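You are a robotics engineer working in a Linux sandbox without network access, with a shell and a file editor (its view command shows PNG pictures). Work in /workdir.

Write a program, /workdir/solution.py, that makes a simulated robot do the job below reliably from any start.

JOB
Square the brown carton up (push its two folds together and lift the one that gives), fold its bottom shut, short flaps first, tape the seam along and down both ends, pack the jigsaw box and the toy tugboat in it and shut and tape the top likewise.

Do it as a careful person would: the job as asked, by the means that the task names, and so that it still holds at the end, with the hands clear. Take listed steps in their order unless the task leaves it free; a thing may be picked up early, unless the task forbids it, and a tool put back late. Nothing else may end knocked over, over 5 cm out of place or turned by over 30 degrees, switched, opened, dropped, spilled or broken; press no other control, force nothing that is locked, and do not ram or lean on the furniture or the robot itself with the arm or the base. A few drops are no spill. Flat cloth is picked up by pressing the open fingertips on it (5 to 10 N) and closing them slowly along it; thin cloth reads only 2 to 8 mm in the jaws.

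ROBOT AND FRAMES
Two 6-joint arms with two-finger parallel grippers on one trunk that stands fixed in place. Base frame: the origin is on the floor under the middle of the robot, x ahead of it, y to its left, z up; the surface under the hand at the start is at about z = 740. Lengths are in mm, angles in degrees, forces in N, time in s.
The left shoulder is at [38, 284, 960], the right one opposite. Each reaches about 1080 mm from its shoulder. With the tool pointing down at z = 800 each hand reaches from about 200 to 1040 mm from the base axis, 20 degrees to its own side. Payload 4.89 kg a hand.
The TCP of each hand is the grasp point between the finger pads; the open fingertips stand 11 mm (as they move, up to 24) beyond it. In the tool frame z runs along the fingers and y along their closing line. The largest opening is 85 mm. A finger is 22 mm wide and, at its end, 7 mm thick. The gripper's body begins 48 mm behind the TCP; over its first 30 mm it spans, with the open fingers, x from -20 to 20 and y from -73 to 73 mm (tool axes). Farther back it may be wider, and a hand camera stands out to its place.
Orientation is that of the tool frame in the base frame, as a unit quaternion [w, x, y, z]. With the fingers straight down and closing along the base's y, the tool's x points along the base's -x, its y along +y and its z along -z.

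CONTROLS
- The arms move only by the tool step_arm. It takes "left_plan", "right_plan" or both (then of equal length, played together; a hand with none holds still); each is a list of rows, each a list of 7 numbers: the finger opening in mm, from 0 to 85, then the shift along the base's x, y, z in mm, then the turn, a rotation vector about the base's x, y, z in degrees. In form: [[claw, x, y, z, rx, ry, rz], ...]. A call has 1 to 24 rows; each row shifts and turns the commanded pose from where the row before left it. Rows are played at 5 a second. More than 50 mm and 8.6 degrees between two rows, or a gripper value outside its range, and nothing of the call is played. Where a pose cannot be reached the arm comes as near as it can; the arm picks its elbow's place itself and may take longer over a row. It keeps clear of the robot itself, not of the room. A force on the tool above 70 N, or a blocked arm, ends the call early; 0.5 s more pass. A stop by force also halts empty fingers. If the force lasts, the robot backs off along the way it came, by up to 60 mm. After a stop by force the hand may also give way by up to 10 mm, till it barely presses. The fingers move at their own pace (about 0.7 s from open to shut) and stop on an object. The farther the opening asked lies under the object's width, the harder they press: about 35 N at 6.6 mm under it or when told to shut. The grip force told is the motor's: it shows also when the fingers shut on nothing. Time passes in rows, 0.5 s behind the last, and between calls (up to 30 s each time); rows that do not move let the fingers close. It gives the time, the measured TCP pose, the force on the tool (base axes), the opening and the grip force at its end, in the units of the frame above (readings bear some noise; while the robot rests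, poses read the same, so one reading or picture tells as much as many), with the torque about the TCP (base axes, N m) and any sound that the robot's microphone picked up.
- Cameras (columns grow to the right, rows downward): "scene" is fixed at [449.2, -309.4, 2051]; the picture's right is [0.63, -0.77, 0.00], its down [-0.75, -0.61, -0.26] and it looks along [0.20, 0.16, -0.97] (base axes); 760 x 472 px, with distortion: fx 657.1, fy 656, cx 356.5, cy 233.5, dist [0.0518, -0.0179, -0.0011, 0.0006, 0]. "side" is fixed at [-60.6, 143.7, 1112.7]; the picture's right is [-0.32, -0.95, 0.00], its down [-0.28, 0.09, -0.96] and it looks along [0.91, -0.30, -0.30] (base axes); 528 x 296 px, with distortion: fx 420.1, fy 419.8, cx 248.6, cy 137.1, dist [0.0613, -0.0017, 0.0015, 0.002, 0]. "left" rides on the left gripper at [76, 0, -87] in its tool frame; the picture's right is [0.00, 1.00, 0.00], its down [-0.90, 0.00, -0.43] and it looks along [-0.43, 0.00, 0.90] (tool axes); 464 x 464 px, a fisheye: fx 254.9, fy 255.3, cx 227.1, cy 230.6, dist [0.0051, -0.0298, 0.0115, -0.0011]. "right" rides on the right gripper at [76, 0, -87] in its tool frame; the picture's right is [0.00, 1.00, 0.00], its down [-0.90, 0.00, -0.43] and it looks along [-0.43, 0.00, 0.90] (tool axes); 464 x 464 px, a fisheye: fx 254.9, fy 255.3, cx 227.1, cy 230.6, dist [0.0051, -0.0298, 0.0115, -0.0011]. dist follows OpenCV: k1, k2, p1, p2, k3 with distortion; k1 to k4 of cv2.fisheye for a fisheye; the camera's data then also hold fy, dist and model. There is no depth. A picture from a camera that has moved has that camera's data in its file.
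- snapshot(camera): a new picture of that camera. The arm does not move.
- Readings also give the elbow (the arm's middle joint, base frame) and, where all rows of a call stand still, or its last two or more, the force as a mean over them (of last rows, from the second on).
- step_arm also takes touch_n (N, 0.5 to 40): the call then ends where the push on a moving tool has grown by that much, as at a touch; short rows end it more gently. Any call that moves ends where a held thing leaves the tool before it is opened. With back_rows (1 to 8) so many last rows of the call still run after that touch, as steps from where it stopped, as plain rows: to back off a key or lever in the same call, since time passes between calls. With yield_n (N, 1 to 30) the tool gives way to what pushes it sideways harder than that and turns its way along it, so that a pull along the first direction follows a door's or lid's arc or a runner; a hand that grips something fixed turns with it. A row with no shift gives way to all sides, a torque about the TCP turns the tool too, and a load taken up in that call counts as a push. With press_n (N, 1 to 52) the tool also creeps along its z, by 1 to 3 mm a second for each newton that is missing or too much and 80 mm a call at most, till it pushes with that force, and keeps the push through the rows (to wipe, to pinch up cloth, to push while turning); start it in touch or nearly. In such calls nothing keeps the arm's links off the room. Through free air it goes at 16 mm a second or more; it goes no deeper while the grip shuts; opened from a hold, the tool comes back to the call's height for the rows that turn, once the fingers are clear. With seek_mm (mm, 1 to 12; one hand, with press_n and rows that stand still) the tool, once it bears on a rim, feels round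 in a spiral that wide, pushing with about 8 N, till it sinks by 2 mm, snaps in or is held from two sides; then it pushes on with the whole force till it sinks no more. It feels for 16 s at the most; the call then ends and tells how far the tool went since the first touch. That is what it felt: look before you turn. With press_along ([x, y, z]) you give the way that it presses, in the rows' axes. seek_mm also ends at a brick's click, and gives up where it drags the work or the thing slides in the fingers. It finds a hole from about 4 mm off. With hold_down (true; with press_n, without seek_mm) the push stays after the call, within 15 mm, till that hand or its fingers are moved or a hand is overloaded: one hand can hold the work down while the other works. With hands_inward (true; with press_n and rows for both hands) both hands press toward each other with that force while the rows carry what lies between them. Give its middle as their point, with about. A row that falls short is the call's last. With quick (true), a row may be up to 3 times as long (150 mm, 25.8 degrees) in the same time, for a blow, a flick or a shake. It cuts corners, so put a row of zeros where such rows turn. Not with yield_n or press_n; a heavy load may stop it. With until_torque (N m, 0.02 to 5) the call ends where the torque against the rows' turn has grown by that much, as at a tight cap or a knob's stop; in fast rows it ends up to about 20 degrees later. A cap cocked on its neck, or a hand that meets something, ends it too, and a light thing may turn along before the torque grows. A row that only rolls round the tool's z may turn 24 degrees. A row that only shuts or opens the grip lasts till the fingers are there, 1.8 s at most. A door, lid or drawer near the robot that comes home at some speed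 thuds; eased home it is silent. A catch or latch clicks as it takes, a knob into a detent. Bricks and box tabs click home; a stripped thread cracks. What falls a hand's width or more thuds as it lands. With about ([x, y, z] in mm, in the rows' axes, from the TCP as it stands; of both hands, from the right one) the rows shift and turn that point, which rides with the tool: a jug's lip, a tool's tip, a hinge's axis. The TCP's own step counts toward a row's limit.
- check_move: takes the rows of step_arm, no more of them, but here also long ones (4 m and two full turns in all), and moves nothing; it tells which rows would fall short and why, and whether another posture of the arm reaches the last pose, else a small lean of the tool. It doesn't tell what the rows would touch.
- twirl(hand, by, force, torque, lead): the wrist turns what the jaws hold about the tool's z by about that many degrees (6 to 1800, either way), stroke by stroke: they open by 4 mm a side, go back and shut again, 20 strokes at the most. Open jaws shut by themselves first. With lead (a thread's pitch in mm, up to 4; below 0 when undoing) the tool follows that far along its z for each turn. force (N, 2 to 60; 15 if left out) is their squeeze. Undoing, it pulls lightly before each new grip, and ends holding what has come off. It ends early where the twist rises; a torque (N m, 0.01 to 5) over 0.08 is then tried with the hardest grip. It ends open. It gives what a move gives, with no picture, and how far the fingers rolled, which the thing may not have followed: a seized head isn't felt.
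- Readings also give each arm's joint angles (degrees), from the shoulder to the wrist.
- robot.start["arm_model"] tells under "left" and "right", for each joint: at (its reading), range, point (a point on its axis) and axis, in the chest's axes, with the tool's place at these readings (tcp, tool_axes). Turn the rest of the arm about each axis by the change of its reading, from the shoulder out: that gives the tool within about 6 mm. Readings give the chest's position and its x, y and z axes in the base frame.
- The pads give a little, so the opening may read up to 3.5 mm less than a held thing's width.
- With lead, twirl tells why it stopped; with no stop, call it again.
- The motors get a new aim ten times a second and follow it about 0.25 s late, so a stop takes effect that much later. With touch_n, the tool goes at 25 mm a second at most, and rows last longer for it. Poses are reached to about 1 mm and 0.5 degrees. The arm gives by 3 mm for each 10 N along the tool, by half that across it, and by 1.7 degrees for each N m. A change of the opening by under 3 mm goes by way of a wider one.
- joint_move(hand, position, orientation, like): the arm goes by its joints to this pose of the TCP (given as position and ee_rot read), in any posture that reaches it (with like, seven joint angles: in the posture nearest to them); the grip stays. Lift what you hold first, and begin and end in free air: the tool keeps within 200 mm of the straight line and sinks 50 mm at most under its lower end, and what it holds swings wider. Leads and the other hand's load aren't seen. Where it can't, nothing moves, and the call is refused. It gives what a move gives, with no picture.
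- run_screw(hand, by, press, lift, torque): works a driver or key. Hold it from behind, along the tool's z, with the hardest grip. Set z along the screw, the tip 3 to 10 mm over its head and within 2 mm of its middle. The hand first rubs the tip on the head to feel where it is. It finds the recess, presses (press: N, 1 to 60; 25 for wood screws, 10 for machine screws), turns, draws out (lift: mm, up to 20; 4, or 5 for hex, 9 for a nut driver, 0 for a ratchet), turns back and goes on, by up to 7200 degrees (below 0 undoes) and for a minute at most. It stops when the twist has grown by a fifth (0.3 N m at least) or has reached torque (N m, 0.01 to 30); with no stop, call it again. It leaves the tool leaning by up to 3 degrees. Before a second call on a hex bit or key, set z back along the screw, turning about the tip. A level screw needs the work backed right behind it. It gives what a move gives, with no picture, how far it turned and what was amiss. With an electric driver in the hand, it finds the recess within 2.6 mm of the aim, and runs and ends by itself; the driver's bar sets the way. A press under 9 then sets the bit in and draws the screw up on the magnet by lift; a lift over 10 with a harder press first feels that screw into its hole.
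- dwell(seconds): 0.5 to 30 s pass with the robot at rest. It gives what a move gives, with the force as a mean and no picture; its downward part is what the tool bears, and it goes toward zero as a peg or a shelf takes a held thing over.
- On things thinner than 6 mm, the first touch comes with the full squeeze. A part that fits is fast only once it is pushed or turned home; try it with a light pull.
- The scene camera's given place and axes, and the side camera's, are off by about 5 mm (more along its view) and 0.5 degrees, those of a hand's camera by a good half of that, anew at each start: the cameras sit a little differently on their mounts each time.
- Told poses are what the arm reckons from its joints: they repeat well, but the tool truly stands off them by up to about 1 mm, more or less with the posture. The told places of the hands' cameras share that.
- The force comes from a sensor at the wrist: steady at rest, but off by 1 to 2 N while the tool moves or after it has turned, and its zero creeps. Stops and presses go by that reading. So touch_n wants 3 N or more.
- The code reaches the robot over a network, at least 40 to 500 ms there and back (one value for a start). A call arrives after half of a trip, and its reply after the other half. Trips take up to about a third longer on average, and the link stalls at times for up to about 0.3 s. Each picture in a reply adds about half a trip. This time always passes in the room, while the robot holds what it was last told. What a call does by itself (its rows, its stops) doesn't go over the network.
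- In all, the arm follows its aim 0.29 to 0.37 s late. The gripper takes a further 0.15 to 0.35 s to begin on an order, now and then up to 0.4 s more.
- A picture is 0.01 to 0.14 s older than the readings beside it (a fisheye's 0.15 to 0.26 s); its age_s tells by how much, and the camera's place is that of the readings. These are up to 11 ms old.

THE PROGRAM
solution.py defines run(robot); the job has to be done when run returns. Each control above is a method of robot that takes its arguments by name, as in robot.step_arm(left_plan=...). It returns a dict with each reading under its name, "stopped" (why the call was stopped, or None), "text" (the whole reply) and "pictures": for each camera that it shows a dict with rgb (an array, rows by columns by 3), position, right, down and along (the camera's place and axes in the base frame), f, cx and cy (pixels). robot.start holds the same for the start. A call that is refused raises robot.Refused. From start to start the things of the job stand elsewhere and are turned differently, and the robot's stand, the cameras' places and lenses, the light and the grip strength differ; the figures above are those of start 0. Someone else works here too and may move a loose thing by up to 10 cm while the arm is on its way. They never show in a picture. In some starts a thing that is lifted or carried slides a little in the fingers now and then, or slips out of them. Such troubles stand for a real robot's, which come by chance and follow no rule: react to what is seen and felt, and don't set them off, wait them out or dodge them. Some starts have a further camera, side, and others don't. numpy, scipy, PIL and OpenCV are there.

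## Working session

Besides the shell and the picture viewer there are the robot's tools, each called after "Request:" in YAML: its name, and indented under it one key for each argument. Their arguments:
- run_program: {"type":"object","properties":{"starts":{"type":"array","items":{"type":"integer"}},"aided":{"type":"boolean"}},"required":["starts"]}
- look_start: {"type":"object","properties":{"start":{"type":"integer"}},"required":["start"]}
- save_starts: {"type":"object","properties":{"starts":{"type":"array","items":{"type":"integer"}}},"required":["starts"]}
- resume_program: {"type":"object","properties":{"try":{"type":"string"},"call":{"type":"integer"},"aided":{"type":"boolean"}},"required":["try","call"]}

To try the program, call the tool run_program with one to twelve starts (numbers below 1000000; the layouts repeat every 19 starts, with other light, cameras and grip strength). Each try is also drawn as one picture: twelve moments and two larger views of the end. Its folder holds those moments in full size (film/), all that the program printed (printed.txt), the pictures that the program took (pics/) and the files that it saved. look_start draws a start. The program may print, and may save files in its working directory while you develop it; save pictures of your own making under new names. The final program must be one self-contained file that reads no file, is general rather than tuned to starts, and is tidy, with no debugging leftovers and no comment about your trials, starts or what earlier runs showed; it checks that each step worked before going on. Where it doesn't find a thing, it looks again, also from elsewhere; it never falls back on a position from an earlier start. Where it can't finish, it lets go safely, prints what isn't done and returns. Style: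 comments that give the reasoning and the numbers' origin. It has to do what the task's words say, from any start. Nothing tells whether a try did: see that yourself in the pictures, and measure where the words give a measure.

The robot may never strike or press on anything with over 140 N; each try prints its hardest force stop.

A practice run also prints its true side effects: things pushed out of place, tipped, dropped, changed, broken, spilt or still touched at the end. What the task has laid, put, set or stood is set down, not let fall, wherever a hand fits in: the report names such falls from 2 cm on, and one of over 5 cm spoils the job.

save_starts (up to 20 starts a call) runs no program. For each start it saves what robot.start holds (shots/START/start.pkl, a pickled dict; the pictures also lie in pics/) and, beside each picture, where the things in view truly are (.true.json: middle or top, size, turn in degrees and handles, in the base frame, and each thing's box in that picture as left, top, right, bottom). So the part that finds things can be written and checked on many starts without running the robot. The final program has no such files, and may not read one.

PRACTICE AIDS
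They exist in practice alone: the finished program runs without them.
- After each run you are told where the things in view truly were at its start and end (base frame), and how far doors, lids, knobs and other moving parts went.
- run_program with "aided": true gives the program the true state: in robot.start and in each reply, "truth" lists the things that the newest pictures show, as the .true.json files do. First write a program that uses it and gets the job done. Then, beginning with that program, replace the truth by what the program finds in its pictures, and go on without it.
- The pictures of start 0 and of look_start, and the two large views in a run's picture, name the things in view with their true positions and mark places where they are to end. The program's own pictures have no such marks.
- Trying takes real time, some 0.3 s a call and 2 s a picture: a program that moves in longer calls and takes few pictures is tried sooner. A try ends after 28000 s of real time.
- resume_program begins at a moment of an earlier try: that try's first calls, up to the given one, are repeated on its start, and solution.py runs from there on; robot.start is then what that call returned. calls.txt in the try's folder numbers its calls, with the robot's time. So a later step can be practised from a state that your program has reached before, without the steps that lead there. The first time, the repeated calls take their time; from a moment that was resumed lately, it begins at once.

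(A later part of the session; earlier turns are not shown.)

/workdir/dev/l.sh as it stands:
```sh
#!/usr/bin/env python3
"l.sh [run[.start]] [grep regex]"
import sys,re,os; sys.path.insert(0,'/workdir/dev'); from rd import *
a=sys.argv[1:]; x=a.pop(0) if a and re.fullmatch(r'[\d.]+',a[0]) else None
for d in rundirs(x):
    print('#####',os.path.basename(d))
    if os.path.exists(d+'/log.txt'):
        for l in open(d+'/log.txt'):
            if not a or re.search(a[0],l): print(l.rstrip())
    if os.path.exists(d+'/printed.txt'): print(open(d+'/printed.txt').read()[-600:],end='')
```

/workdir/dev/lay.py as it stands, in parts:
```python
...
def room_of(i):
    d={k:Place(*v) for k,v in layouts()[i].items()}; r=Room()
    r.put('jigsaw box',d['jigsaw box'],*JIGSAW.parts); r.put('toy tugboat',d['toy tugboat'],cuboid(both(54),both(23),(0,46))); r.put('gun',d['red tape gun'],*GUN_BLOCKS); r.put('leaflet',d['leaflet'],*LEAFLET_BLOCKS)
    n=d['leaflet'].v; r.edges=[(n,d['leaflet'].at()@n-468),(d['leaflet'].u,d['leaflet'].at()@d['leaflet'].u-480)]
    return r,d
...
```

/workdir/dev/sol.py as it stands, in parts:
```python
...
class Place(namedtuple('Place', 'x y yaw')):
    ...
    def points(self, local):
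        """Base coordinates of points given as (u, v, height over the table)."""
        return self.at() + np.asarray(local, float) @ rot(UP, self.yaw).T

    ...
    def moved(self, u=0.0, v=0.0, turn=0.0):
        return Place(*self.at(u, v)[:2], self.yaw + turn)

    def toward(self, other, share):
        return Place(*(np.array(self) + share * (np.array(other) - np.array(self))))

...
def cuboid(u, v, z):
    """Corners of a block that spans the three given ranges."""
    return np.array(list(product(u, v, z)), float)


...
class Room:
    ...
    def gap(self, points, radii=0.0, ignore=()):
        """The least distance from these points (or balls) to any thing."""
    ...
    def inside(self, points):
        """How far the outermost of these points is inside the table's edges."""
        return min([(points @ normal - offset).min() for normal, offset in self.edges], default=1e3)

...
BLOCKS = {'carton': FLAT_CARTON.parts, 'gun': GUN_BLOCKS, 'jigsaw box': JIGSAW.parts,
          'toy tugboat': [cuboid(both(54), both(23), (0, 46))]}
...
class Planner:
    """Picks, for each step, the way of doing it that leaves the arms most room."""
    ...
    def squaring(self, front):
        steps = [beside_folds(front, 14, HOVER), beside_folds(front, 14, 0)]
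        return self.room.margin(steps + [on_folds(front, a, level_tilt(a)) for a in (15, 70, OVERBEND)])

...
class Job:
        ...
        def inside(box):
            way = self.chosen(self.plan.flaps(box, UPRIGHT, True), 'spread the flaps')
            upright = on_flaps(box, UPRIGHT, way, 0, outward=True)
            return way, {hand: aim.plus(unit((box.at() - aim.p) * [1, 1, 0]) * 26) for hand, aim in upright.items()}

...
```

```bash
cd /workdir; for s in 19 27 32 35; do dev/l.sh 42.$s | cut -c1-230 | head -60; done
```

```text
##### 042_start19
== 0 find the things call 0 t=0 real=0 C[703,-120,742] y-32 t0 W=2
  calib err [2.0,0.2,-0.2]
  edges [(42, 244), (-49, 165)] leaflet [1043,55,784] true [1036,53,873] shift [-9,-4,0]
== 1 square the carton up call 21 t=73 real=126 C[703,-120,742] y-32 t0 W=2
  check#23 carton True m0.99 s1.00 [768,-160,-33] err[1.7,-0.6,-0.5] C[703,-120,742] y-32 t0 W=2
  check#30 carton True m0.90 s0.73 [766,-157,-33] err[-0.8,2.7,-1.2] C[703,-120,742] y-32 t0 W=2
  dragged carton goal [752,-149,-52] now [766,-157,-33]
  check#32 carton True m0.91 s0.75 [765,-157,-34] err[-1.6,2.3,-1.6] C[703,-120,742] y-32 t0 W=2
  check#39 carton True m0.92 s0.74 [761,-155,-34] err[-5.6,5.0,-2.5] C[703,-120,742] y-32 t0 W=2
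  dragged carton goal [749,-146,-53] now [761,-155,-34]
  check#41 carton True m0.92 s0.75 [760,-155,-35] err[-6.3,4.6,-2.9] C[703,-120,742] y-32 t0 W=2
  check#48 carton True m0.92 s0.73 [756,-151,-37] err[-10.7,8.9,-4.5] C[703,-120,742] y-32 t0 W=2
  dragged carton goal [744,-143,-54] now [756,-151,-37]
  check#50 carton True m0.92 s0.76 [756,-151,-37] err[-10.8,9.0,-4.8] C[703,-120,742] y-32 t0 W=2
  check#57 carton True m0.91 s0.75 [757,-151,-38] err[-10.0,9.0,-5.6] C[703,-120,742] y-32 t0 W=2
  dragged carton goal [756,-151,-57] now [757,-151,-38]
  check#59 carton True m0.91 s0.80 [755,-151,-38] err[-11.2,8.6,-6.0] C[703,-120,742] y-32 t0 W=2
  check#66 carton True m0.91 s0.75 [757,-150,-38] err[-9.8,9.3,-6.3] C[703,-120,742] y-32 t0 W=2
  dragged carton goal [757,-151,-58] now [757,-150,-38]
  check#68 carton True m0.91 s0.77 [757,-150,-38] err[-10.0,9.8,-6.4] C[703,-120,742] y-32 t0 W=2
  check#75 carton True m0.91 s0.75 [757,-150,-39] err[-9.5,9.7,-7.1] C[703,-120,742] y-32 t0 W=2
  dragged carton goal [757,-150,-58] now [757,-150,-39]
  check#77 carton True m0.93 s0.75 [757,-150,-39] err[-9.9,9.8,-7.1] C[703,-120,742] y-32 t0 W=2
  check#84 carton True m0.91 s0.77 [757,-150,-40] err[-9.6,10.0,-7.6] C[703,-120,742] y-32 t0 W=2
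  dragged carton goal [757,-150,-59] now [757,-150,-40]
  FAIL#84 Failed("the carton doesn't come within reach") fetch:1577 < square:1585 C[703,-120,742] y-32 t0 W=2
  let go C[703,-120,742] y-32 t0 W=2
== 1 square the carton up call 90 t=186 real=366 C[703,-120,742] y-32 t0 W=2
  check#94 carton True m0.95 s0.85 [754,-149,-40] err[-13.0,10.9,-8.0] C[703,-120,742] y-32 t0 W=2
  check#99 carton True m0.72 s0.58 [754,-149,-40] err[0.1,0.4,-0.2] C[696,-101,742] y-40 t0 W=2
  spot [680,-114,-20] landing [696,-180,-90]
  check#102 carton False m0.33 s0.28 [754,-149,-40] err[0.1,0.4,-0.2] C[696,-101,742] y-40 t0 W=2
  FAIL#102 Failed("the carton isn't where it was") confirm:1425 < square:1590 C[696,-101,742] y-40 t0 W=2
  let go C[696,-101,742] y-40 t0 W=2
== 1 square the carton up call 109 t=246 real=455 C[696,-101,742] y-40 t0 W=2
  check#115 carton True m0.73 s0.59 [754,-149,-41] err[1.0,0.4,-0.8] C[696,-101,742] y-40 t0 W=2
  spot [680,-114,-20] landing [698,-180,-90]
  check#118 carton False m0.32 s0.27 [754,-149,-41] err[1.0,0.4,-0.8] C[696,-101,742] y-40 t0 W=2
  FAIL#118 Failed("the carton isn't where it was") confirm:1425 < square:1590 C[696,-101,742] y-40 t0 W=2
  let go C[696,-101,742] y-40 t0 W=2
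== 99 end call 126 t=299 real=546 C[696,-101,742] y-40 t0 W=2
Trouble while trying to square the carton up: the carton doesn't come within reach.
Trouble while trying to square the carton up: the carton isn't where it was.
Trouble while trying to square the carton up: the carton isn't where it was.
Not done: square the carton up; stand it bottom up; set it straight; fold the short bottom flaps; fold the long bottom flaps; tape the bottom; tip the carton on its side; tip it upright; spread its top flaps; pack the jigsaw box; 
##### 042_start27
== 0 find the things call 0 t=0 real=0
  calib err None
  edges [(-4, 641), (-93, -282)] leaflet [1201,-272,784] true [1194,-271,873] shift [-23,-6,0]
== 1 square the carton up call 23 t=84 real=149 W=2
  check#25 carton True m0.98 s1.00 [820,-251,-98]  W=2
  check#32 carton True m0.92 s0.73 [795,-215,-100]  W=2
  dragged carton goal [786,-206,-98] now [795,-215,-100]
  check#34 carton True m0.91 s0.76 [795,-215,-99]  W=2
  check#41 carton True m0.89 s0.77 [779,-213,-100]  W=2
  dragged carton goal [775,-212,-100] now [779,-213,-100]
  check#46 carton True m0.79 s0.57 [780,-212,-100] err[-2.6,-0.3,-1.1] C[794,-138,742] y-99 t0 W=2
  spot [730,-212,-15] landing [753,-139,-75]
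  check#49 carton False m0.31 s0.21 [780,-212,-100] err[-2.6,-0.3,-1.1] C[794,-138,742] y-99 t0 W=2
  FAIL#49 Failed("the carton isn't where it was") confirm:1425 < square:1590 C[794,-138,742] y-99 t0 W=2
  let go C[794,-138,742] y-99 t0 W=2
== 1 square the carton up call 55 t=168 real=317 C[794,-138,742] y-99 t0 W=2
  check#60 carton True m0.77 s0.54 [782,-212,-101] err[-0.6,0.4,-1.6] C[794,-138,742] y-99 t0 W=2
  check#66 carton True m0.93 s0.94 [782,-214,-100] err[-0.4,-2.1,-0.8] C[794,-138,742] y-99 t0 W=2
  check#71 carton True m0.78 s0.53 [782,-214,-100] err[-0.3,-1.6,-0.9] C[794,-138,742] y-99 t0 W=2
  spot [730,-214,-15] landing [755,-140,-75]
  check#74 carton False m0.29 s0.21 [782,-214,-100] err[-0.3,-1.6,-0.9] C[794,-138,742] y-99 t0 W=2
  FAIL#74 Failed("the carton isn't where it was") confirm:1425 < square:1590 C[794,-138,742] y-99 t0 W=2
  let go C[794,-138,742] y-99 t0 W=2
== 1 square the carton up call 80 t=262 real=462 C[794,-138,742] y-99 t0 W=2
  check#85 carton True m0.74 s0.55 [782,-210,-101] err[-0.4,1.8,-2.3] C[794,-138,742] y-99 t0 W=2
  check#91 carton True m0.93 s0.95 [783,-214,-100] err[0.3,-2.3,-0.9] C[794,-138,742] y-99 t0 W=2
  check#96 carton True m0.76 s0.53 [782,-214,-100] err[0.2,-1.8,-1.0] C[794,-138,742] y-99 t0 W=2
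  spot [730,-214,-15] landing [755,-140,-75]
  check#99 carton False m0.33 s0.23 [782,-214,-100] err[0.2,-1.8,-1.0] C[794,-138,742] y-99 t0 W=2
  FAIL#99 Failed("the carton isn't where it was") confirm:1425 < square:1590 C[794,-138,742] y-99 t0 W=2
  let go C[794,-138,742] y-99 t0 W=2
== 99 end call 106 t=359 real=615 C[794,-138,742] y-99 t0 W=2
Trouble while trying to square the carton up: the carton isn't where it was.
Trouble while trying to square the carton up: the carton isn't where it was.
Trouble while trying to square the carton up: the carton isn't where it was.
Not done: square the carton up; stand it bottom up; set it straight; fold the short bottom flaps; fold the long bottom flaps; tape the bottom; tip the carton on its side; tip it upright; spread its top flaps; pack the jigsaw box; 
##### 042_start32
== 0 find the things call 0 t=0 real=0 C[620,-59,742] y-63 t0 W=2
  calib err [-0.1,-3.5,-0.1]
  edges [(42, 239), (-48, 104)] leaflet [985,105,784] true [986,103,873] shift [-6,-12,0]
== 1 square the carton up call 21 t=70 real=119 C[620,-59,742] y-63 t0 W=2
  check#28 carton True m0.98 s1.00 [654,-129,-63] err[-0.0,-3.7,0.1] C[620,-59,742] y-63 t0 W=2
  check#35 carton True m0.86 s0.74 [641,-135,-58] err[-12.9,-9.1,5.1] C[620,-59,742] y-63 t0 W=2
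  dragged carton goal [636,-138,-53] now [641,-135,-58]
  check#40 carton True m0.71 s0.49 [641,-135,-58] err[0.6,-4.7,0.9] C[602,-66,742] y-59 t0 W=2
  spot [660,-100,-20] landing [602,-111,-62]
  check#43 carton False m0.24 s0.20 [641,-135,-58] err[0.6,-4.7,0.9] C[602,-66,742] y-59 t0 W=2
  FAIL#43 Failed("the carton isn't where it was") confirm:1425 < square:1590 C[602,-66,742] y-59 t0 W=2
  let go C[602,-66,742] y-59 t0 W=2
== 1 square the carton up call 49 t=149 real=257 C[602,-66,742] y-59 t0 W=2
  check#54 carton True m0.73 s0.51 [641,-136,-59] err[-0.1,-5.4,0.3] C[602,-66,742] y-59 t0 W=2
  check#60 carton True m0.94 s0.87 [641,-132,-57] err[-0.1,-1.6,1.5] C[602,-66,742] y-59 t0 W=2
  check#65 carton True m0.73 s0.49 [641,-132,-58] err[0.2,-1.9,1.3] C[602,-66,742] y-59 t0 W=2
  spot [660,-97,-20] landing [601,-109,-62]
  check#68 carton False m0.25 s0.20 [641,-132,-58] err[0.2,-1.9,1.3] C[602,-66,742] y-59 t0 W=2
  FAIL#68 Failed("the carton isn't where it was") confirm:1425 < square:1590 C[602,-66,742] y-59 t0 W=2
  let go C[602,-66,742] y-59 t0 W=2
== 1 square the carton up call 74 t=234 real=382 C[602,-66,742] y-59 t0 W=2
  check#79 carton True m0.73 s0.50 [641,-135,-59] err[0.2,-4.9,-0.3] C[602,-66,742] y-59 t0 W=2
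  check#85 carton True m0.94 s0.86 [641,-132,-58] err[-0.1,-1.9,1.4] C[602,-66,742] y-59 t0 W=2
  check#90 carton True m0.69 s0.51 [641,-133,-58] err[-0.1,-2.4,1.3] C[602,-66,742] y-59 t0 W=2
  spot [660,-98,-20] landing [600,-109,-62]
  check#93 carton False m0.25 s0.19 [641,-133,-58] err[-0.1,-2.4,1.3] C[602,-66,742] y-59 t0 W=2
  FAIL#93 Failed("the carton isn't where it was") confirm:1425 < square:1590 C[602,-66,742] y-59 t0 W=2
  let go C[602,-66,742] y-59 t0 W=2
== 99 end call 100 t=318 real=500 C[602,-66,742] y-59 t0 W=2
Trouble while trying to square the carton up: the carton isn't where it was.
Trouble while trying to square the carton up: the carton isn't where it was.
Trouble while trying to square the carton up: the carton isn't where it was.
Not done: square the carton up; stand it bottom up; set it straight; fold the short bottom flaps; fold the long bottom flaps; tape the bottom; tip the carton on its side; tip it upright; spread its top flaps; pack the jigsaw box; 
##### 042_start35
== 0 find the things call 0 t=0 real=0 W=2
  calib err None
  edges [(87, -110), (-3, 264)] leaflet [763,420,784] true [766,416,873] shift [-3,-8,0]
== 1 square the carton up call 21 t=77 real=128 W=2
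  check#28 carton True m0.98 s1.00 [752,36,-6]  W=2
  check#35 carton False m0.24 s0.78 [730,18,-46]  W=2
  find#39 carton [750,31,-7]
  dragged carton goal [730,18,-46] now [750,31,-7]
  check#43 carton True m0.94 s0.91 [750,31,-7]  W=2
  check#46 carton True m0.91 s0.73 [750,31,-7]  W=2
  check#53 carton False m0.23 s0.76 [730,34,-47]  W=2
  find#57 carton [748,32,-7]
  dragged carton goal [730,34,-47] now [748,32,-7]
  check#61 carton True m0.94 s0.89 [748,32,-8]  W=2
  check#64 carton True m0.90 s0.74 [749,31,-8]  W=2
  check#71 carton False m0.23 s0.77 [728,34,-48]  W=2
  find#75 carton [744,33,-9]
  dragged carton goal [728,34,-48] now [744,33,-9]
  check#79 carton True m0.94 s0.91 [744,33,-10]  W=2
  check#82 carton True m0.91 s0.73 [744,33,-10]  W=2
  check#89 carton False m0.22 s0.74 [724,37,-50]  W=2
  find#93 carton [744,31,-10]
  dragged carton goal [724,37,-50] now [744,31,-10]
  check#97 carton True m0.94 s0.91 [744,31,-10]  W=2
  check#100 carton True m0.89 s0.73 [744,31,-10]  W=2
  check#107 carton False m0.25 s0.74 [724,34,-50]  W=2
  find#111 carton [743,31,-11]
  dragged carton goal [724,34,-50] now [743,31,-11]
  check#115 carton True m0.94 s0.92 [743,31,-11]  W=2
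  check#118 carton True m0.90 s0.73 [743,31,-11]  W=2
  check#125 carton False m0.20 s0.82 [739,11,-51]  W=2
  find#129 carton [744,29,-11]
  dragged carton goal [739,11,-51] now [744,29,-11]
  check#133 carton True m0.94 s0.92 [743,29,-12]  W=2
  check#136 carton True m0.92 s0.75 [743,29,-12]  W=2
  check#143 carton False m0.23 s0.78 [719,13,-52]  W=2
  find#147 carton [740,22,-13]
  dragged carton goal [719,13,-52] now [740,22,-13]
  FAIL#147 Failed("the carton doesn't come within reach") fetch:1577 < square:1585 W=2
  let go W=2
== 1 square the carton up call 150 t=482 real=637 W=2
  check#154 carton True m0.94 s0.92 [740,22,-14]  W=2
  check#157 carton True m0.90 s0.73 [741,22,-14]  W=2
  check#164 carton False m0.24 s0.77 [716,7,-54]  W=2
  find#168 carton [738,17,-15]
  dragged carton goal [716,7,-54] now [738,17,-15]
  check#172 carton True m0.94 s0.92 [738,16,-15]  W=2
  check#175 carton True m0.88 s0.76 [738,16,-15]  W=2
  check#182 carton False m0.22 s0.81 [714,2,-55]  W=2
  find#186 carton [735,11,-17]
  dragged carton goal [714,2,-55] now [735,11,-17]
  check#190 carton True m0.93 s0.92 [734,11,-17]  W=2
  check#193 carton True m0.91 s0.74 [735,11,-17]  W=2
  check#200 carton False m0.26 s0.76 [715,17,-57]  W=2
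  find#204 carton [731,13,-19]
  dragged carton goal [715,17,-57] now [731,13,-19]
  check#208 carton True m0.92 s0.91 [731,12,-18]  W=2
  FAIL#208 Failed("the carton can't be brought within reach") nearer:969 < fetch:1576 < square:1585 W=2
  let go W=2
```

```bash
cd /workdir; cat dev/f1.py; cat dev/lay.py; cat dev/why.py; dev/l.sh 42.24 | cut -c1-200 | head -14;  dev/l.sh 42.36 'drag|FAIL' | cut -c1-200 | head -12
```

```text
from lay import *
import sys
class R: pass
for i in map(int,sys.argv[1:]):
    r,d=room_of(i); rb=R(); rb.start=S=cam.start(i); job=Job(rb); job.room.blocks=r.blocks; job.room.edges=r.edges; P=job.plan
    job.note('carton',d['brown carton'],FLAT_CARTON); job.note('gun',d['red tape gun'],GUN); job.note('jigsaw box',d['jigsaw box'],JIGSAW); job.note('toy tugboat',d['toy tugboat'],TUGBOAT)
    def f(name,room_at):
        home=job.places[name]
        for back in (0,1):
          for _ in range(7):
            p=job.places[name]; m=room_at(p); t0=time.time()
            if (m>=0 if not back else name!='gun' or p.distance(home)<25 and abs(p.yaw-home.yaw)<14): break
            try: g=home if back else P.nearer(name,p,room_at); e,h,ho=P.drag(name,p,g); print(i,name,'m%.0f'%m,np.round(p),'->',np.round(e),'of',np.round(g),h,ho.width,np.round(ho.aim.p),'lean %.0f'%np.degrees(np.arccos(-ho.aim.R[2,2])),'%.0fs'%(time.time()-t0),flush=True); job.note(name,e)
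            except Failed as e: print(i,e,'%.0fs'%(time.time()-t0)); break
    f('carton',lambda p:P.squaring(p.moved(-75)))
    job.plan_standing(job.places['carton'].moved(-75)); job.note('carton',job.spot,standing_box(BOTTOM_UP,50,90)); print(i,'spot',np.round(job.spot),round(P.spot_margin(job.spot,-20)))
    f('gun',job.room_for_gun)
    job.note('carton',job.spot,standing_box(UPRIGHT,-24,0))
    for n in TOY_GRIPS: f(n,lambda p:P.taking_toy(n,p)[0])
from tv import *
import pickle,os
def layouts():
    if os.path.exists('lay.pkl'): return pickle.load(open('lay.pkl','rb'))
    out=[]
    for i in range(19):
        S=cam.start(i); T=cam.truth(i); V=View(S['pictures']['scene'],arms(S)); d={n:tplace(T,n) for n in('brown carton','jigsaw box','toy tugboat','red tape gun')}
        C=d['brown carton']; f=search([V],FLAT_CARTON,[C.at()[:2]],[C.yaw],20).place; e=C.at()-f.at()
        L=search([V],LEAFLET,[C.at(0,0)[:2]+330*heading(a)[:2] for a in(C.yaw+60,C.yaw+120)],C.yaw+np.arange(-48,49,6),140).place
        d['leaflet']=Place(L.x+e[0],L.y+e[1],{8:-93,16:-3}.get(i,-48))
        if d['red tape gun'] is None:
            g=search([V],GUN,patches(V,GUN),np.arange(0,360,12),45).place; d['red tape gun']=Place(g.x+e[0],g.y+e[1],g.yaw)
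        if i==13: d['red tape gun']=Place(1040,-330,35)
        if i==15: d['red tape gun']=Place(960,-320,55)
        out.append({k:tuple(v) for k,v in d.items()})
    pickle.dump(out,open('lay.pkl','wb')); return out
def room_of(i):
    d={k:Place(*v) for k,v in layouts()[i].items()}; r=Room()
    r.put('jigsaw box',d['jigsaw box'],*JIGSAW.parts); r.put('toy tugboat',d['toy tugboat'],cuboid(both(54),both(23),(0,46))); r.put('gun',d['red tape gun'],*GUN_BLOCKS); r.put('leaflet',d['leaflet'],*LEAFLET_BLOCKS)
    n=d['leaflet'].v; r.edges=[(n,d['leaflet'].at()@n-468),(d['leaflet'].u,d['leaflet'].at()@d['leaflet'].u-480)]
    return r,d
if __name__=='__main__':
    import sys
    for i in map(int,sys.argv[1:]):
        r,d=room_of(i); P=Planner(r); C=d['brown carton']; t0=time.time(); sq=P.squaring(C.moved(-75)); g=on_gun(d['red tape gun'])
        gm=r.margin([{'right':g.back(80)},{'right':g},{'right':g.plus(UP*200)}],ignore=('gun',)); r.remove('gun'); res=[]
        r.put('gun',d['red tape gun'],*GUN_BLOCKS)
        for dx,dy,yaw in product(range(-210,151,30),range(-180,211,30),range(-50,21,10)):
            b=Place(C.x+dx,C.y+dy,yaw); m=P.spot_margin(b,0)
            if m>0: res.append((round(m),round(b.x),round(b.y),yaw))
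        res.sort(reverse=True); print(i,'sq %.0f gun %.0f'%(sq,gm),len(res),res[:4],'yaws',sorted({x[3] for x in res}),'%.0fs'%(time.time()-t0),flush=True)
from lay import *
def explain(r,steps,ignore=('carton',),loads={}):
    arms={}
    for k,s in enumerate(steps):
        t=f'  {k}'
        for h,a in s.items():
            q=inverse(h,a)
            if q is None: t+=f' {h} UNREACH {np.round(a.p)}'; continue
            A=arms[h]=balls(h,q,a.gap,loads.get(h,NO_LOAD)); lo=A[LOWER]; hi=A[7:FIRST_FINGER]
            t+=f' {h[0]} q{np.round(q).astype(int).tolist()} j{joint_room(q):.0f} tab{(hi[:,2]-hi[:,3]).min()-740:.0f} obs{r.gap(lo[:,:3],lo[:,3],ignore):.0f} self{apart(A[OUTER],A[UPPER]):.0f}'
        if len(arms)==2: t+=' aa%.0f'%apart(arms['left'],arms['right'])
        print(t)
class Ex(Room):
    def margin(s,steps,ignore=('carton',),loads=None,floor=-1e3):
        if s.v>0: s.v-=1; explain(s,steps,ignore,loads or {})
        return Room.margin(s,steps,ignore,loads,floor)
def ex(i):
    r,d=room_of(i); e=Ex(); e.blocks=r.blocks; e.edges=r.edges; e.v=0; return e,d,Planner(e)
##### 042_start24
== 0 find the things call 0 t=0 real=0 C[586,47,742] y-64 t0 W=2
  FAIL#11 Failed('found no free way for the arms') travel:1265 < park:1271 < calibrate_cameras:1477 < survey:1462 C[586,47,742] y-64 t0 W=2
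== 0 find the things call 17 t=42 real=71 C[586,47,742] y-64 t0 W=2
  calib err [1.2,-2.7,0.3]
  edges [(42, 265), (-49, -16)] leaflet [936,205,784] true [937,202,873] shift [-1,0,0]
== 1 square the carton up call 39 t=112 real=189 C[586,47,742] y-64 t0 W=2
  check#43 carton True m0.96 s1.00 [620,-23,-64] err[1.5,-3.0,0.3] C[586,47,742] y-64 t0 W=2
  spot [600,-23,-10] landing [587,4,-62]
  check#46 carton False m0.30 s0.23 [620,-23,-64] err[1.5,-3.0,0.3] C[586,47,742] y-64 t0 W=2
  FAIL#46 Failed("the carton isn't where it was") confirm:1425 < square:1590 C[586,47,742] y-64 t0 W=2
  let go C[586,47,742] y-64 t0 W=2
== 1 square the carton up call 52 t=152 real=268 C[586,47,742] y-64 t0 W=2
  check#57 carton True m0.69 s0.58 [622,-25,-64] err[3.5,-5.1,0.2] C[586,47,742] y-64 t0 W=2
##### 042_start36
  dragged carton goal [664,-106,-47] now [673,-87,-40]
  FAIL#43 Failed("the carton isn't where it was") confirm:1425 < square:1590 C[613,-39,742] y-39 t0 W=2
  FAIL#70 Failed("the carton isn't where it was") confirm:1425 < square:1590 C[613,-39,742] y-39 t0 W=2
  FAIL#97 Failed("the carton isn't where it was") confirm:1425 < square:1590 C[613,-39,742] y-39 t0 W=2
Trouble while trying to square the carton up: the carton isn't where it was.
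Trouble while trying to square the carton up: the carton isn't where it was.
Trouble while trying to square the carton up: the carton isn't where it was.
Not done: square the carton up; stand it bottom up; set it straight; fold the short bottom flaps; fold the long bottom flaps; tape the bottom; tip the carton on its side; tip it upright; spread its to
```

```bash
cd /workdir; cat src/p1_geom.py
```

```text
"""Square up a flat carton, shut and tape its bottom, pack two toys, shut and tape its top.

Lengths are in mm, angles in degrees, forces in N, all in the robot's base frame. The sizes of the
carton, the toys, the tape gun and the leaflet are those of the things themselves; where they lie
is always taken from the cameras.
"""
import re
from collections import namedtuple
from itertools import product

import cv2
import numpy as np
from scipy.spatial.transform import Rotation

UP = np.array([0.0, 0.0, 1.0])
TABLE = 740.0
HANDS = ('left', 'right')
OTHER = {'left': 'right', 'right': 'left'}


class Failed(Exception):
    """A step could not be done; the message says which."""


# ---------------------------------------------------------------- geometry

def sind(deg):
    return np.sin(np.radians(deg))


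def cosd(deg):
    return np.cos(np.radians(deg))


def wrap(deg, period=360):
    return (deg + period / 2) % period - period / 2


def norm(v):
    return float(np.sqrt(np.dot(v, v)))


def unit(v):
    return np.asarray(v, float) / norm(v)


def cross(a, b):
    """Same as np.cross for two vectors, but many times faster, which the planner needs."""
    return np.array([a[1] * b[2] - a[2] * b[1], a[2] * b[0] - a[0] * b[2], a[0] * b[1] - a[1] * b[0]])


def heading(deg):
    return np.array([cosd(deg), sind(deg), 0.0])


def rot(axis, deg):
    x, y, z = unit(axis)
    k = np.array([[0, -z, y], [z, 0, -x], [-y, x, 0]])
    return np.eye(3) + sind(deg) * k + (1 - cosd(deg)) * k @ k


def frame(z, x):
    """Axes (as columns) with the given z and an x as near as can be to the given one."""
    z = unit(z)
    x = unit(x - z * (x @ z))
    return np.array([x, cross(z, x), z]).T


class Place(namedtuple('Place', 'x y yaw')):
    """Where a thing is on the table. Its own axes are u (along yaw), v (to the left of u) and up."""

    @property
    def u(self):
        return heading(self.yaw)

    @property
    def v(self):
        return heading(self.yaw + 90)

    def at(self, u=0.0, v=0.0, z=TABLE):
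        return np.array([self.x, self.y, z]) + u * self.u + v * self.v

    def points(self, local):
        """Base coordinates of points given as (u, v, height over the table)."""
        return self.at() + np.asarray(local, float) @ rot(UP, self.yaw).T

    def pose(self, aim):
        """The same for a hand's pose."""
        return aim._replace(p=self.points(aim.p), R=rot(UP, self.yaw) @ aim.R)

    def moved(self, u=0.0, v=0.0, turn=0.0):
        return Place(*self.at(u, v)[:2], self.yaw + turn)

    def toward(self, other, share):
        return Place(*(np.array(self) + share * (np.array(other) - np.array(self))))

    def distance(self, other):
        return norm(self.at() - other.at())


class Aim(namedtuple('Aim', 'p R gap')):
    """A pose of the TCP with a finger opening."""

    def plus(self, shift):
        return self._replace(p=self.p + shift)

    def back(self, mm):
        return self.plus(-mm * self.R[:, 2])

    def opened(self, gap):
        return self._replace(gap=gap)


def cuboid(u, v, z):
    """Corners of a block that spans the three given ranges."""
    return np.array(list(product(u, v, z)), float)


def both(half):
    return -half, half


# ---------------------------------------------------------------- the arms

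# Link lengths as robot.start["arm_model"] gives them. The joints are, in order: base, shoulder,
# elbow and the wrist's pitch, yaw and roll. Beyond about 157 the elbow brings the wrist against
# the upper arm, and the wrist's yaw brings the hand against the forearm; near 0 the wrist locks.
UPPER_ARM, FOREARM, WRIST_TO_TCP = 425.0, 392.0, 242.0
JOINT_MIN = np.array([-170, -95, 2, -66, 10, -175])
JOINT_MAX = np.array([170, 112, 157, 273, 155, 175])
HAND_CAMERA = np.array([76.0, 0.0, -87.0])
FINGER_HALF_WIDTH = 10.5


def tip_reach(gap):
    """How far the fingertips stand beyond the TCP; they move forward as they close."""
    return np.interp(gap, [0, 25, 60, 85], [24, 22, 18.5, 11])


def arm_base(hand):
    side = 1 if hand == 'right' else -1
    return side, np.array([60.0, -420.0 * side, 960.0])


def forward(hand, q):
    """TCP position, tool axes and the arm's joints (shoulder to wrist centre) for joint angles q."""
    side, base = arm_base(hand)
    out, left = heading(side * q[0]), heading(side * q[0] + 90)
    inward = side * left
    pitch = q[1] + q[2] - q[3]
    upper = UPPER_ARM * (out * sind(q[1]) + UP * cosd(q[1]))
    elbow = base + 7 * inward + upper
    wrist1 = elbow + FOREARM * (out * sind(q[1] + q[2]) + UP * cosd(q[1] + q[2]))
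    wrist2 = wrist1 + 127 * inward
    link = out * cosd(pitch) - UP * sind(pitch)
    z = inward * cosd(q[4]) - cross(link, left) * sind(q[4])
    x = -link * cosd(q[5]) + side * cross(link, z) * sind(q[5])
    wrist = wrist2 + 100 * link
    shoulder = base + 138 * inward
    chain = np.array([shoulder, shoulder + upper, elbow, wrist1, wrist2, wrist])
    return wrist + WRIST_TO_TCP * z, np.array([x, cross(z, x), z]).T, chain


def inverse(hand, aim):
    """Joint angles for a pose, in the elbow-up posture that the arms start in; None if too far."""
    side, base = arm_base(hand)
    x, z = aim.R[:, 0], aim.R[:, 2]
    d = aim.p - WRIST_TO_TCP * z - base
    radius = np.hypot(d[0], d[1])
    if radius < 140:
        return None
    swing = np.degrees(np.arctan2(d[1], d[0]) - side * np.arcsin(134 / radius))
    out, left = heading(swing), heading(swing + 90)
    link = unit(cross(z, left) + 1e-9)
    far, high = (d - 100 * link) @ out, (d - 100 * link)[2]
    bend = (far ** 2 + high ** 2 - UPPER_ARM ** 2 - FOREARM ** 2) / (2 * UPPER_ARM * FOREARM)
    if abs(bend) > 1:
        return None
    elbow = np.degrees(np.arccos(bend))
    shoulder = np.degrees(np.arctan2(far, high)
                          - np.arctan2(FOREARM * sind(elbow), UPPER_ARM + FOREARM * bend))
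    pitch = np.degrees(np.arctan2(-link[2], link @ out))
    return np.array([side * swing, shoulder, elbow, wrap(shoulder + elbow - pitch - 104) + 104,
                     np.degrees(np.arccos(np.clip(side * z @ left, -1, 1))),
                     np.degrees(np.arctan2(side * x @ cross(link, z), -x @ link))])


def joint_room(q):
    """How far the joints are from their ends and the arm from full stretch, as a length."""
    span = np.sqrt(UPPER_ARM ** 2 + FOREARM ** 2 + 2 * UPPER_ARM * FOREARM * cosd(q[2]))
    return min(3 * np.minimum(q - JOINT_MIN, JOINT_MAX - q).min(), 1.5 * (UPPER_ARM + FOREARM - span - 3))


# The arm as a row of balls: (place along the chain of joints, radius) ...
ARM_BALLS = np.array([(0, 62), (.2, 56), (.4, 56), (.6, 56), (.8, 56), (1, 60), (2, 60), (2.2, 46),
                      (2.4, 44), (2.6, 44), (2.8, 44), (3, 48), (3.5, 44), (4, 46), (4.5, 44), (5, 46)])
ARM_WEIGHTS = np.maximum(0, 1 - np.abs(ARM_BALLS[:, :1] - np.arange(6)))
# ... and the hand likewise (tool x, y, z, radius): its body, its camera and its knuckles.
HAND_BALLS = np.array([(0, 0, -200, 48), (0, 0, -160, 50), (0, 0, -122, 50), (50, 0, -104, 22),
                       (75, 0, -94, 22), (0, -52, -64, 21), (0, 0, -66, 22), (0, 52, -64, 21)], float)
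UPPER, LOWER, OUTER = slice(0, 5), slice(7, None), slice(13, None)
FIRST_FINGER = len(ARM_BALLS) + len(HAND_BALLS)
NO_LOAD = np.zeros((0, 4))


def balls(hand, q, gap, load=NO_LOAD):
    """The arm as balls (x, y, z, radius), ending with the fingers and with what they carry."""
    p, R, chain = forward(hand, q)
    fingers = [(0, s * (gap / 2 + out), z, r) for s in (-1, 1)
               for out, z, r in ((4, tip_reach(gap) - 8, 9), (8, -8, 12), (17, -32, 14))]
    tool = np.vstack([HAND_BALLS, fingers, load])
    return np.vstack([np.column_stack([ARM_WEIGHTS @ chain, ARM_BALLS[:, 1]]),
                      np.column_stack([p + tool[:, :3] @ R.T, tool[:, 3]])])


def apart(a, b):
    """The least distance between two sets of balls."""
    d = a[:, None, :3] - b[None, :, :3]
    return (np.sqrt((d * d).sum(2)) - a[:, None, 3] - b[None, :, 3]).min()


class Room:
    """What stands on the table, as upright blocks, and the table's edges."""

    def __init__(self):
        self.blocks = {}
        self.edges = []     # (inward normal, offset): normal . point - offset is > 0 on the table

    def put(self, name, place, *blocks):
        """Enter a thing; each block is a set of corners in the thing's own frame."""
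        self.blocks[name] = [(place.points((b.min(0) + b.max(0)) / 2), rot(UP, place.yaw), np.ptp(b, axis=0) / 2)
                             for b in blocks]

    def shift(self, by, but):
        """Move everything that has been entered, but for one thing."""
        for name in set(self.blocks) - {but}:
            self.blocks[name] = [(centre + by, axes, half) for centre, axes, half in self.blocks[name]]

    def remove(self, name):
        self.blocks.pop(name, None)

    def with_thing(self, name, place, *blocks):
        """The room as it would be with one thing somewhere else."""
        room = Room()
        room.blocks, room.edges = dict(self.blocks), self.edges
        room.put(name, place, *blocks)
        return room

    def gap(self, points, radii=0.0, ignore=()):
        """The least distance from these points (or balls) to any thing."""
        least = 1e3
        for name, blocks in self.blocks.items():
            if name not in ignore:
                for centre, axes, half in blocks:
                    d = np.maximum(np.abs((points - centre) @ axes) - half, 0)
                    least = min(least, (np.sqrt((d * d).sum(1)) - radii).min())
        return least

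    def inside(self, points):
        """How far the outermost of these points is inside the table's edges."""
        return min([(points @ normal - offset).min() for normal, offset in self.edges], default=1e3)

    def clearance(self, arm, ignore=(), at_work=False):
        """An arm's distance to the table, the things, its own upper arm and the robot's column.

        At work the fingers and their load are meant to come down to the table.
        """
        lower = arm[LOWER]
        high = arm[LOWER.start:FIRST_FINGER] if at_work else lower
        return min((high[:, 2] - high[:, 3]).min() - TABLE,
                   self.gap(lower[:, :3], lower[:, 3], ignore),
                   apart(arm[OUTER], arm[UPPER]),
                   (np.hypot(lower[:, 0], lower[:, 1]) - lower[:, 3]).min() - 45)

    def margin(self, steps, ignore=('carton',), loads=None, floor=-1e3):
        """The least room, of any kind, along a list of steps ({hand: Aim}); under 0 it can't be done.

        Gives up as soon as the result is known to be under floor.
        """
        least, joints, arms = 1e3, {}, {}
        for step in steps:
            for hand, aim in step.items():
                q = inverse(hand, aim)
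                if q is None or abs(q[5] - joints.get(hand, q)[5]) > 150:     # the roll can't wrap round
                    return -1e3
                joints[hand] = q
                arms[hand] = balls(hand, q, aim.gap, (loads or {}).get(hand, NO_LOAD))
                least = min(least, joint_room(q), self.clearance(arms[hand], ignore, at_work=True))
            if len(arms) == 2:
                # The arms' places are known far better than the things', so less room will do here.
                least = min(least, 3 * (apart(arms['left'], arms['right']) + 5))
            if least < floor:
                break
        return least

    def best(self, options, steps_of, enough=25, floor=-1e3, **kw):
        """(margin, option) for the first option with enough room, else for the one with the most."""
        top = (floor, None)
        for option in options:
            margin = self.margin(steps_of(option), floor=top[0], **kw)
            if margin > top[0]:
                top = (margin, option)
            if margin >= enough:
                break
        return top
```

```bash
cd /workdir/dev; cat > f2.py <<'E'
from lay import *
import sys
for i in map(int,sys.argv[1:]):
    r,d=room_of(i); P=Planner(r); C=d['brown carton']; name='carton'
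    footprint = np.vstack([cuboid(*np.linspace(block.min(0), block.max(0), 7).T[:2], (10,)) for block in BLOCKS[name]])
    def free(place): return min(r.gap(place.points(footprint), ignore=(name,)) - 12, r.inside(place.points(footprint * 0.65)))
    print(i,np.round(C),'sq',round(P.squaring(C.moved(-75))),'free',round(free(C)), {k:np.round(v).tolist() for k,v in d.items()})
    for turn in (0,-10,-20,-30,-40,-60,10,20):
        res=[]
        for du,dv in product(range(-240,241,15),repeat=2):
            g=C.moved(du,dv,turn)
            if free(g)>0:
                m=P.squaring(g.moved(-75))
                if m>5 and all(free(C.toward(g,k))>=min(0,free(C)) for k in(.25,.5,.75)): res.append((round(np.hypot(du,dv)),du,dv,round(m)))
        res.sort(); print('  turn',turn,len(res),res[:2],[x for x in res if x[3]>15][:1])
E
for i in 0 8 16 5 13 17; do (timeout 300 python3 f2.py $i > /tmp/f2_$i.txt &) ; done; sleep 25; cat /tmp/f2_*.txt; nproc
```

```text
0 [ 767. -160.  -32.] sq -1000 free 55 {'brown carton': [767.0, -160.0, -32.0], 'jigsaw box': [550.0, 86.0, 41.0], 'toy tugboat': [493.0, -54.0, -119.0], 'red tape gun': [1015.0, -424.0, 58.0], 'leaflet': [963.0, -12.0, -48.0]}
  turn 0 13 [(47, -15, -45, 8), (62, -15, -60, 16)] [(62, -15, -60, 16)]
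  turn -10 33 [(15, -15, 0, 15), (15, 0, -15, 10)] [(21, -15, -15, 16)]
  turn -20 64 [(0, 0, 0, 16), (15, -15, 0, 19)] [(0, 0, 0, 16)]
  turn -30 65 [(0, 0, 0, 38), (15, -15, 0, 39)] [(0, 0, 0, 38)]
  turn -40 51 [(0, 0, 0, 61), (15, -15, 0, 54)] [(0, 0, 0, 61)]
  turn -60 46 [(0, 0, 0, 25), (15, -15, 0, 36)] [(0, 0, 0, 25)]
  turn 10 1 [(91, -15, -90, 11)] []
  turn 20 0 [] []
13 [ 654. -126.  -63.] sq -2 free -1 {'brown carton': [654.0, -126.0, -63.0], 'jigsaw box': [621.0, 142.0, -150.0], 'toy tugboat': [435.0, 99.0, -113.0], 'red tape gun': [1040, -330, 35], 'leaflet': [945.0, 82.0, -48.0]}
  turn 0 73 [(21, 15, 15, 11), (34, 15, 30, 12)] [(34, 30, 15, 25)]
  turn -10 63 [(34, 15, 30, 7), (42, 30, 30, 20)] [(42, 30, 30, 20)]
  turn -20 57 [(47, 15, 45, 9), (54, 30, 45, 23)] [(54, 30, 45, 23)]
  turn -30 41 [(67, 30, 60, 34), (75, 45, 60, 48)] [(67, 30, 60, 34)]
  turn -40 11 [(81, 30, 75, 24), (87, 45, 75, 28)] [(81, 30, 75, 24)]
  turn -60 0 [] []
  turn 10 73 [(0, 0, 0, 9), (15, 0, -15, 23)] [(15, 0, -15, 23)]
  turn 20 51 [(15, 15, 0, 33), (21, 15, 15, 33)] [(15, 15, 0, 33)]
16 [751.  37.  -6.] sq -1000 free 49 {'brown carton': [751.0, 37.0, -6.0], 'jigsaw box': [417.0, 43.0, -28.0], 'toy tugboat': [356.0, -67.0, -118.0], 'red tape gun': [1104.0, 79.0, 112.0], 'leaflet': [856.0, 320.0, -3.0]}
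  turn 0 0 [] []
  turn -10 0 [] []
  turn -20 0 [] []
  turn -30 0 [] []
  turn -40 20 [(15, -15, 0, 9), (21, -15, -15, 17)] [(21, -15, -15, 17)]
  turn -60 31 [(0, 0, 0, 7), (15, -15, 0, 17)] [(15, -15, 0, 17)]
  turn 10 0 [] []
  turn 20 0 [] []
17 [664. -15. -27.] sq -5 free 16 {'brown carton': [664.0, -15.0, -27.0], 'jigsaw box': [629.0, 268.0, -129.0], 'toy tugboat': [387.0, 33.0, 159.0], 'red tape gun': [933.0, -303.0, 71.0], 'leaflet': [874.0, 91.0, -48.0]}
  turn 0 25 [(15, 0, 15, 9), (21, -15, 15, 10)] [(81, 30, -75, 16)]
  turn -10 35 [(15, 0, -15, 16), (21, 15, -15, 16)] [(15, 0, -15, 16)]
  turn -20 38 [(34, 30, -15, 16), (42, 30, -30, 16)] [(34, 30, -15, 16)]
  turn -30 35 [(30, 30, 0, 10), (34, 30, -15, 19)] [(34, 30, -15, 19)]
  turn -40 17 [(54, 45, -30, 39), (64, 45, -45, 41)] [(54, 45, -30, 39)]
  turn -60 16 [(67, 60, -30, 28), (75, 60, -45, 39)] [(67, 60, -30, 28)]
  turn 10 13 [(47, 15, -45, 6), (67, 30, -60, 12)] [(128, 45, -120, 16)]
  turn 20 6 [(91, 15, -90, 8), (95, 30, -90, 10)] [(106, 15, -105, 22)]
5 [619. -20. -64.] sq -1 free 26 {'brown carton': [619.0, -20.0, -64.0], 'jigsaw box': [483.0, 217.0, -177.0], 'toy tugboat': [333.0, 171.0, -151.0], 'red tape gun': [916.0, -261.0, 58.0], 'leaflet': [860.0, 144.0, -48.0]}
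  turn 0 53 [(15, 0, 15, 12), (15, 15, 0, 13)] [(21, 15, 15, 20)]
  turn -10 47 [(0, 0, 0, 5), (15, 0, -15, 10)] [(15, 15, 0, 18)]
  turn -20 46 [(15, 15, 0, 7), (21, 15, -15, 11)] [(30, 0, 30, 16)]
  turn -30 51 [(0, 0, 0, 26), (15, 0, -15, 13)] [(0, 0, 0, 26)]
  turn -40 33 [(15, 15, 0, 24), (21, 15, -15, 38)] [(15, 15, 0, 24)]
  turn -60 12 [(34, 15, -30, 11), (42, 30, -30, 15)] [(91, 90, -15, 17)]
  turn 10 68 [(15, 15, 0, 11), (21, 15, -15, 17)] [(21, 15, -15, 17)]
  turn 20 69 [(0, 0, 0, 14), (15, 0, -15, 20)] [(15, 0, -15, 20)]
8 [ 821. -250.  -98.] sq -1000 free 47 {'brown carton': [821.0, -250.0, -98.0], 'jigsaw box': [991.0, 71.0, -72.0], 'toy tugboat': [817.0, 134.0, 53.0], 'red tape gun': [848.0, -590.0, 10.0], 'leaflet': [1104.0, -265.0, -93.0]}
  turn 0 36 [(47, -15, -45, 13), (54, -45, -30, 11)] [(54, -30, -45, 22)]
  turn -10 7 [(75, -45, -60, 12), (85, -60, -60, 21)] [(85, -60, -60, 21)]
  turn -20 0 [] []
  turn -30 0 [] []
  turn -40 0 [] []
  turn -60 0 [] []
  turn 10 55 [(21, -15, -15, 8), (30, 0, -30, 18)] [(30, 0, -30, 18)]
  turn 20 59 [(0, 0, 0, 9), (15, -15, 0, 16)] [(15, -15, 0, 16)]
2
```

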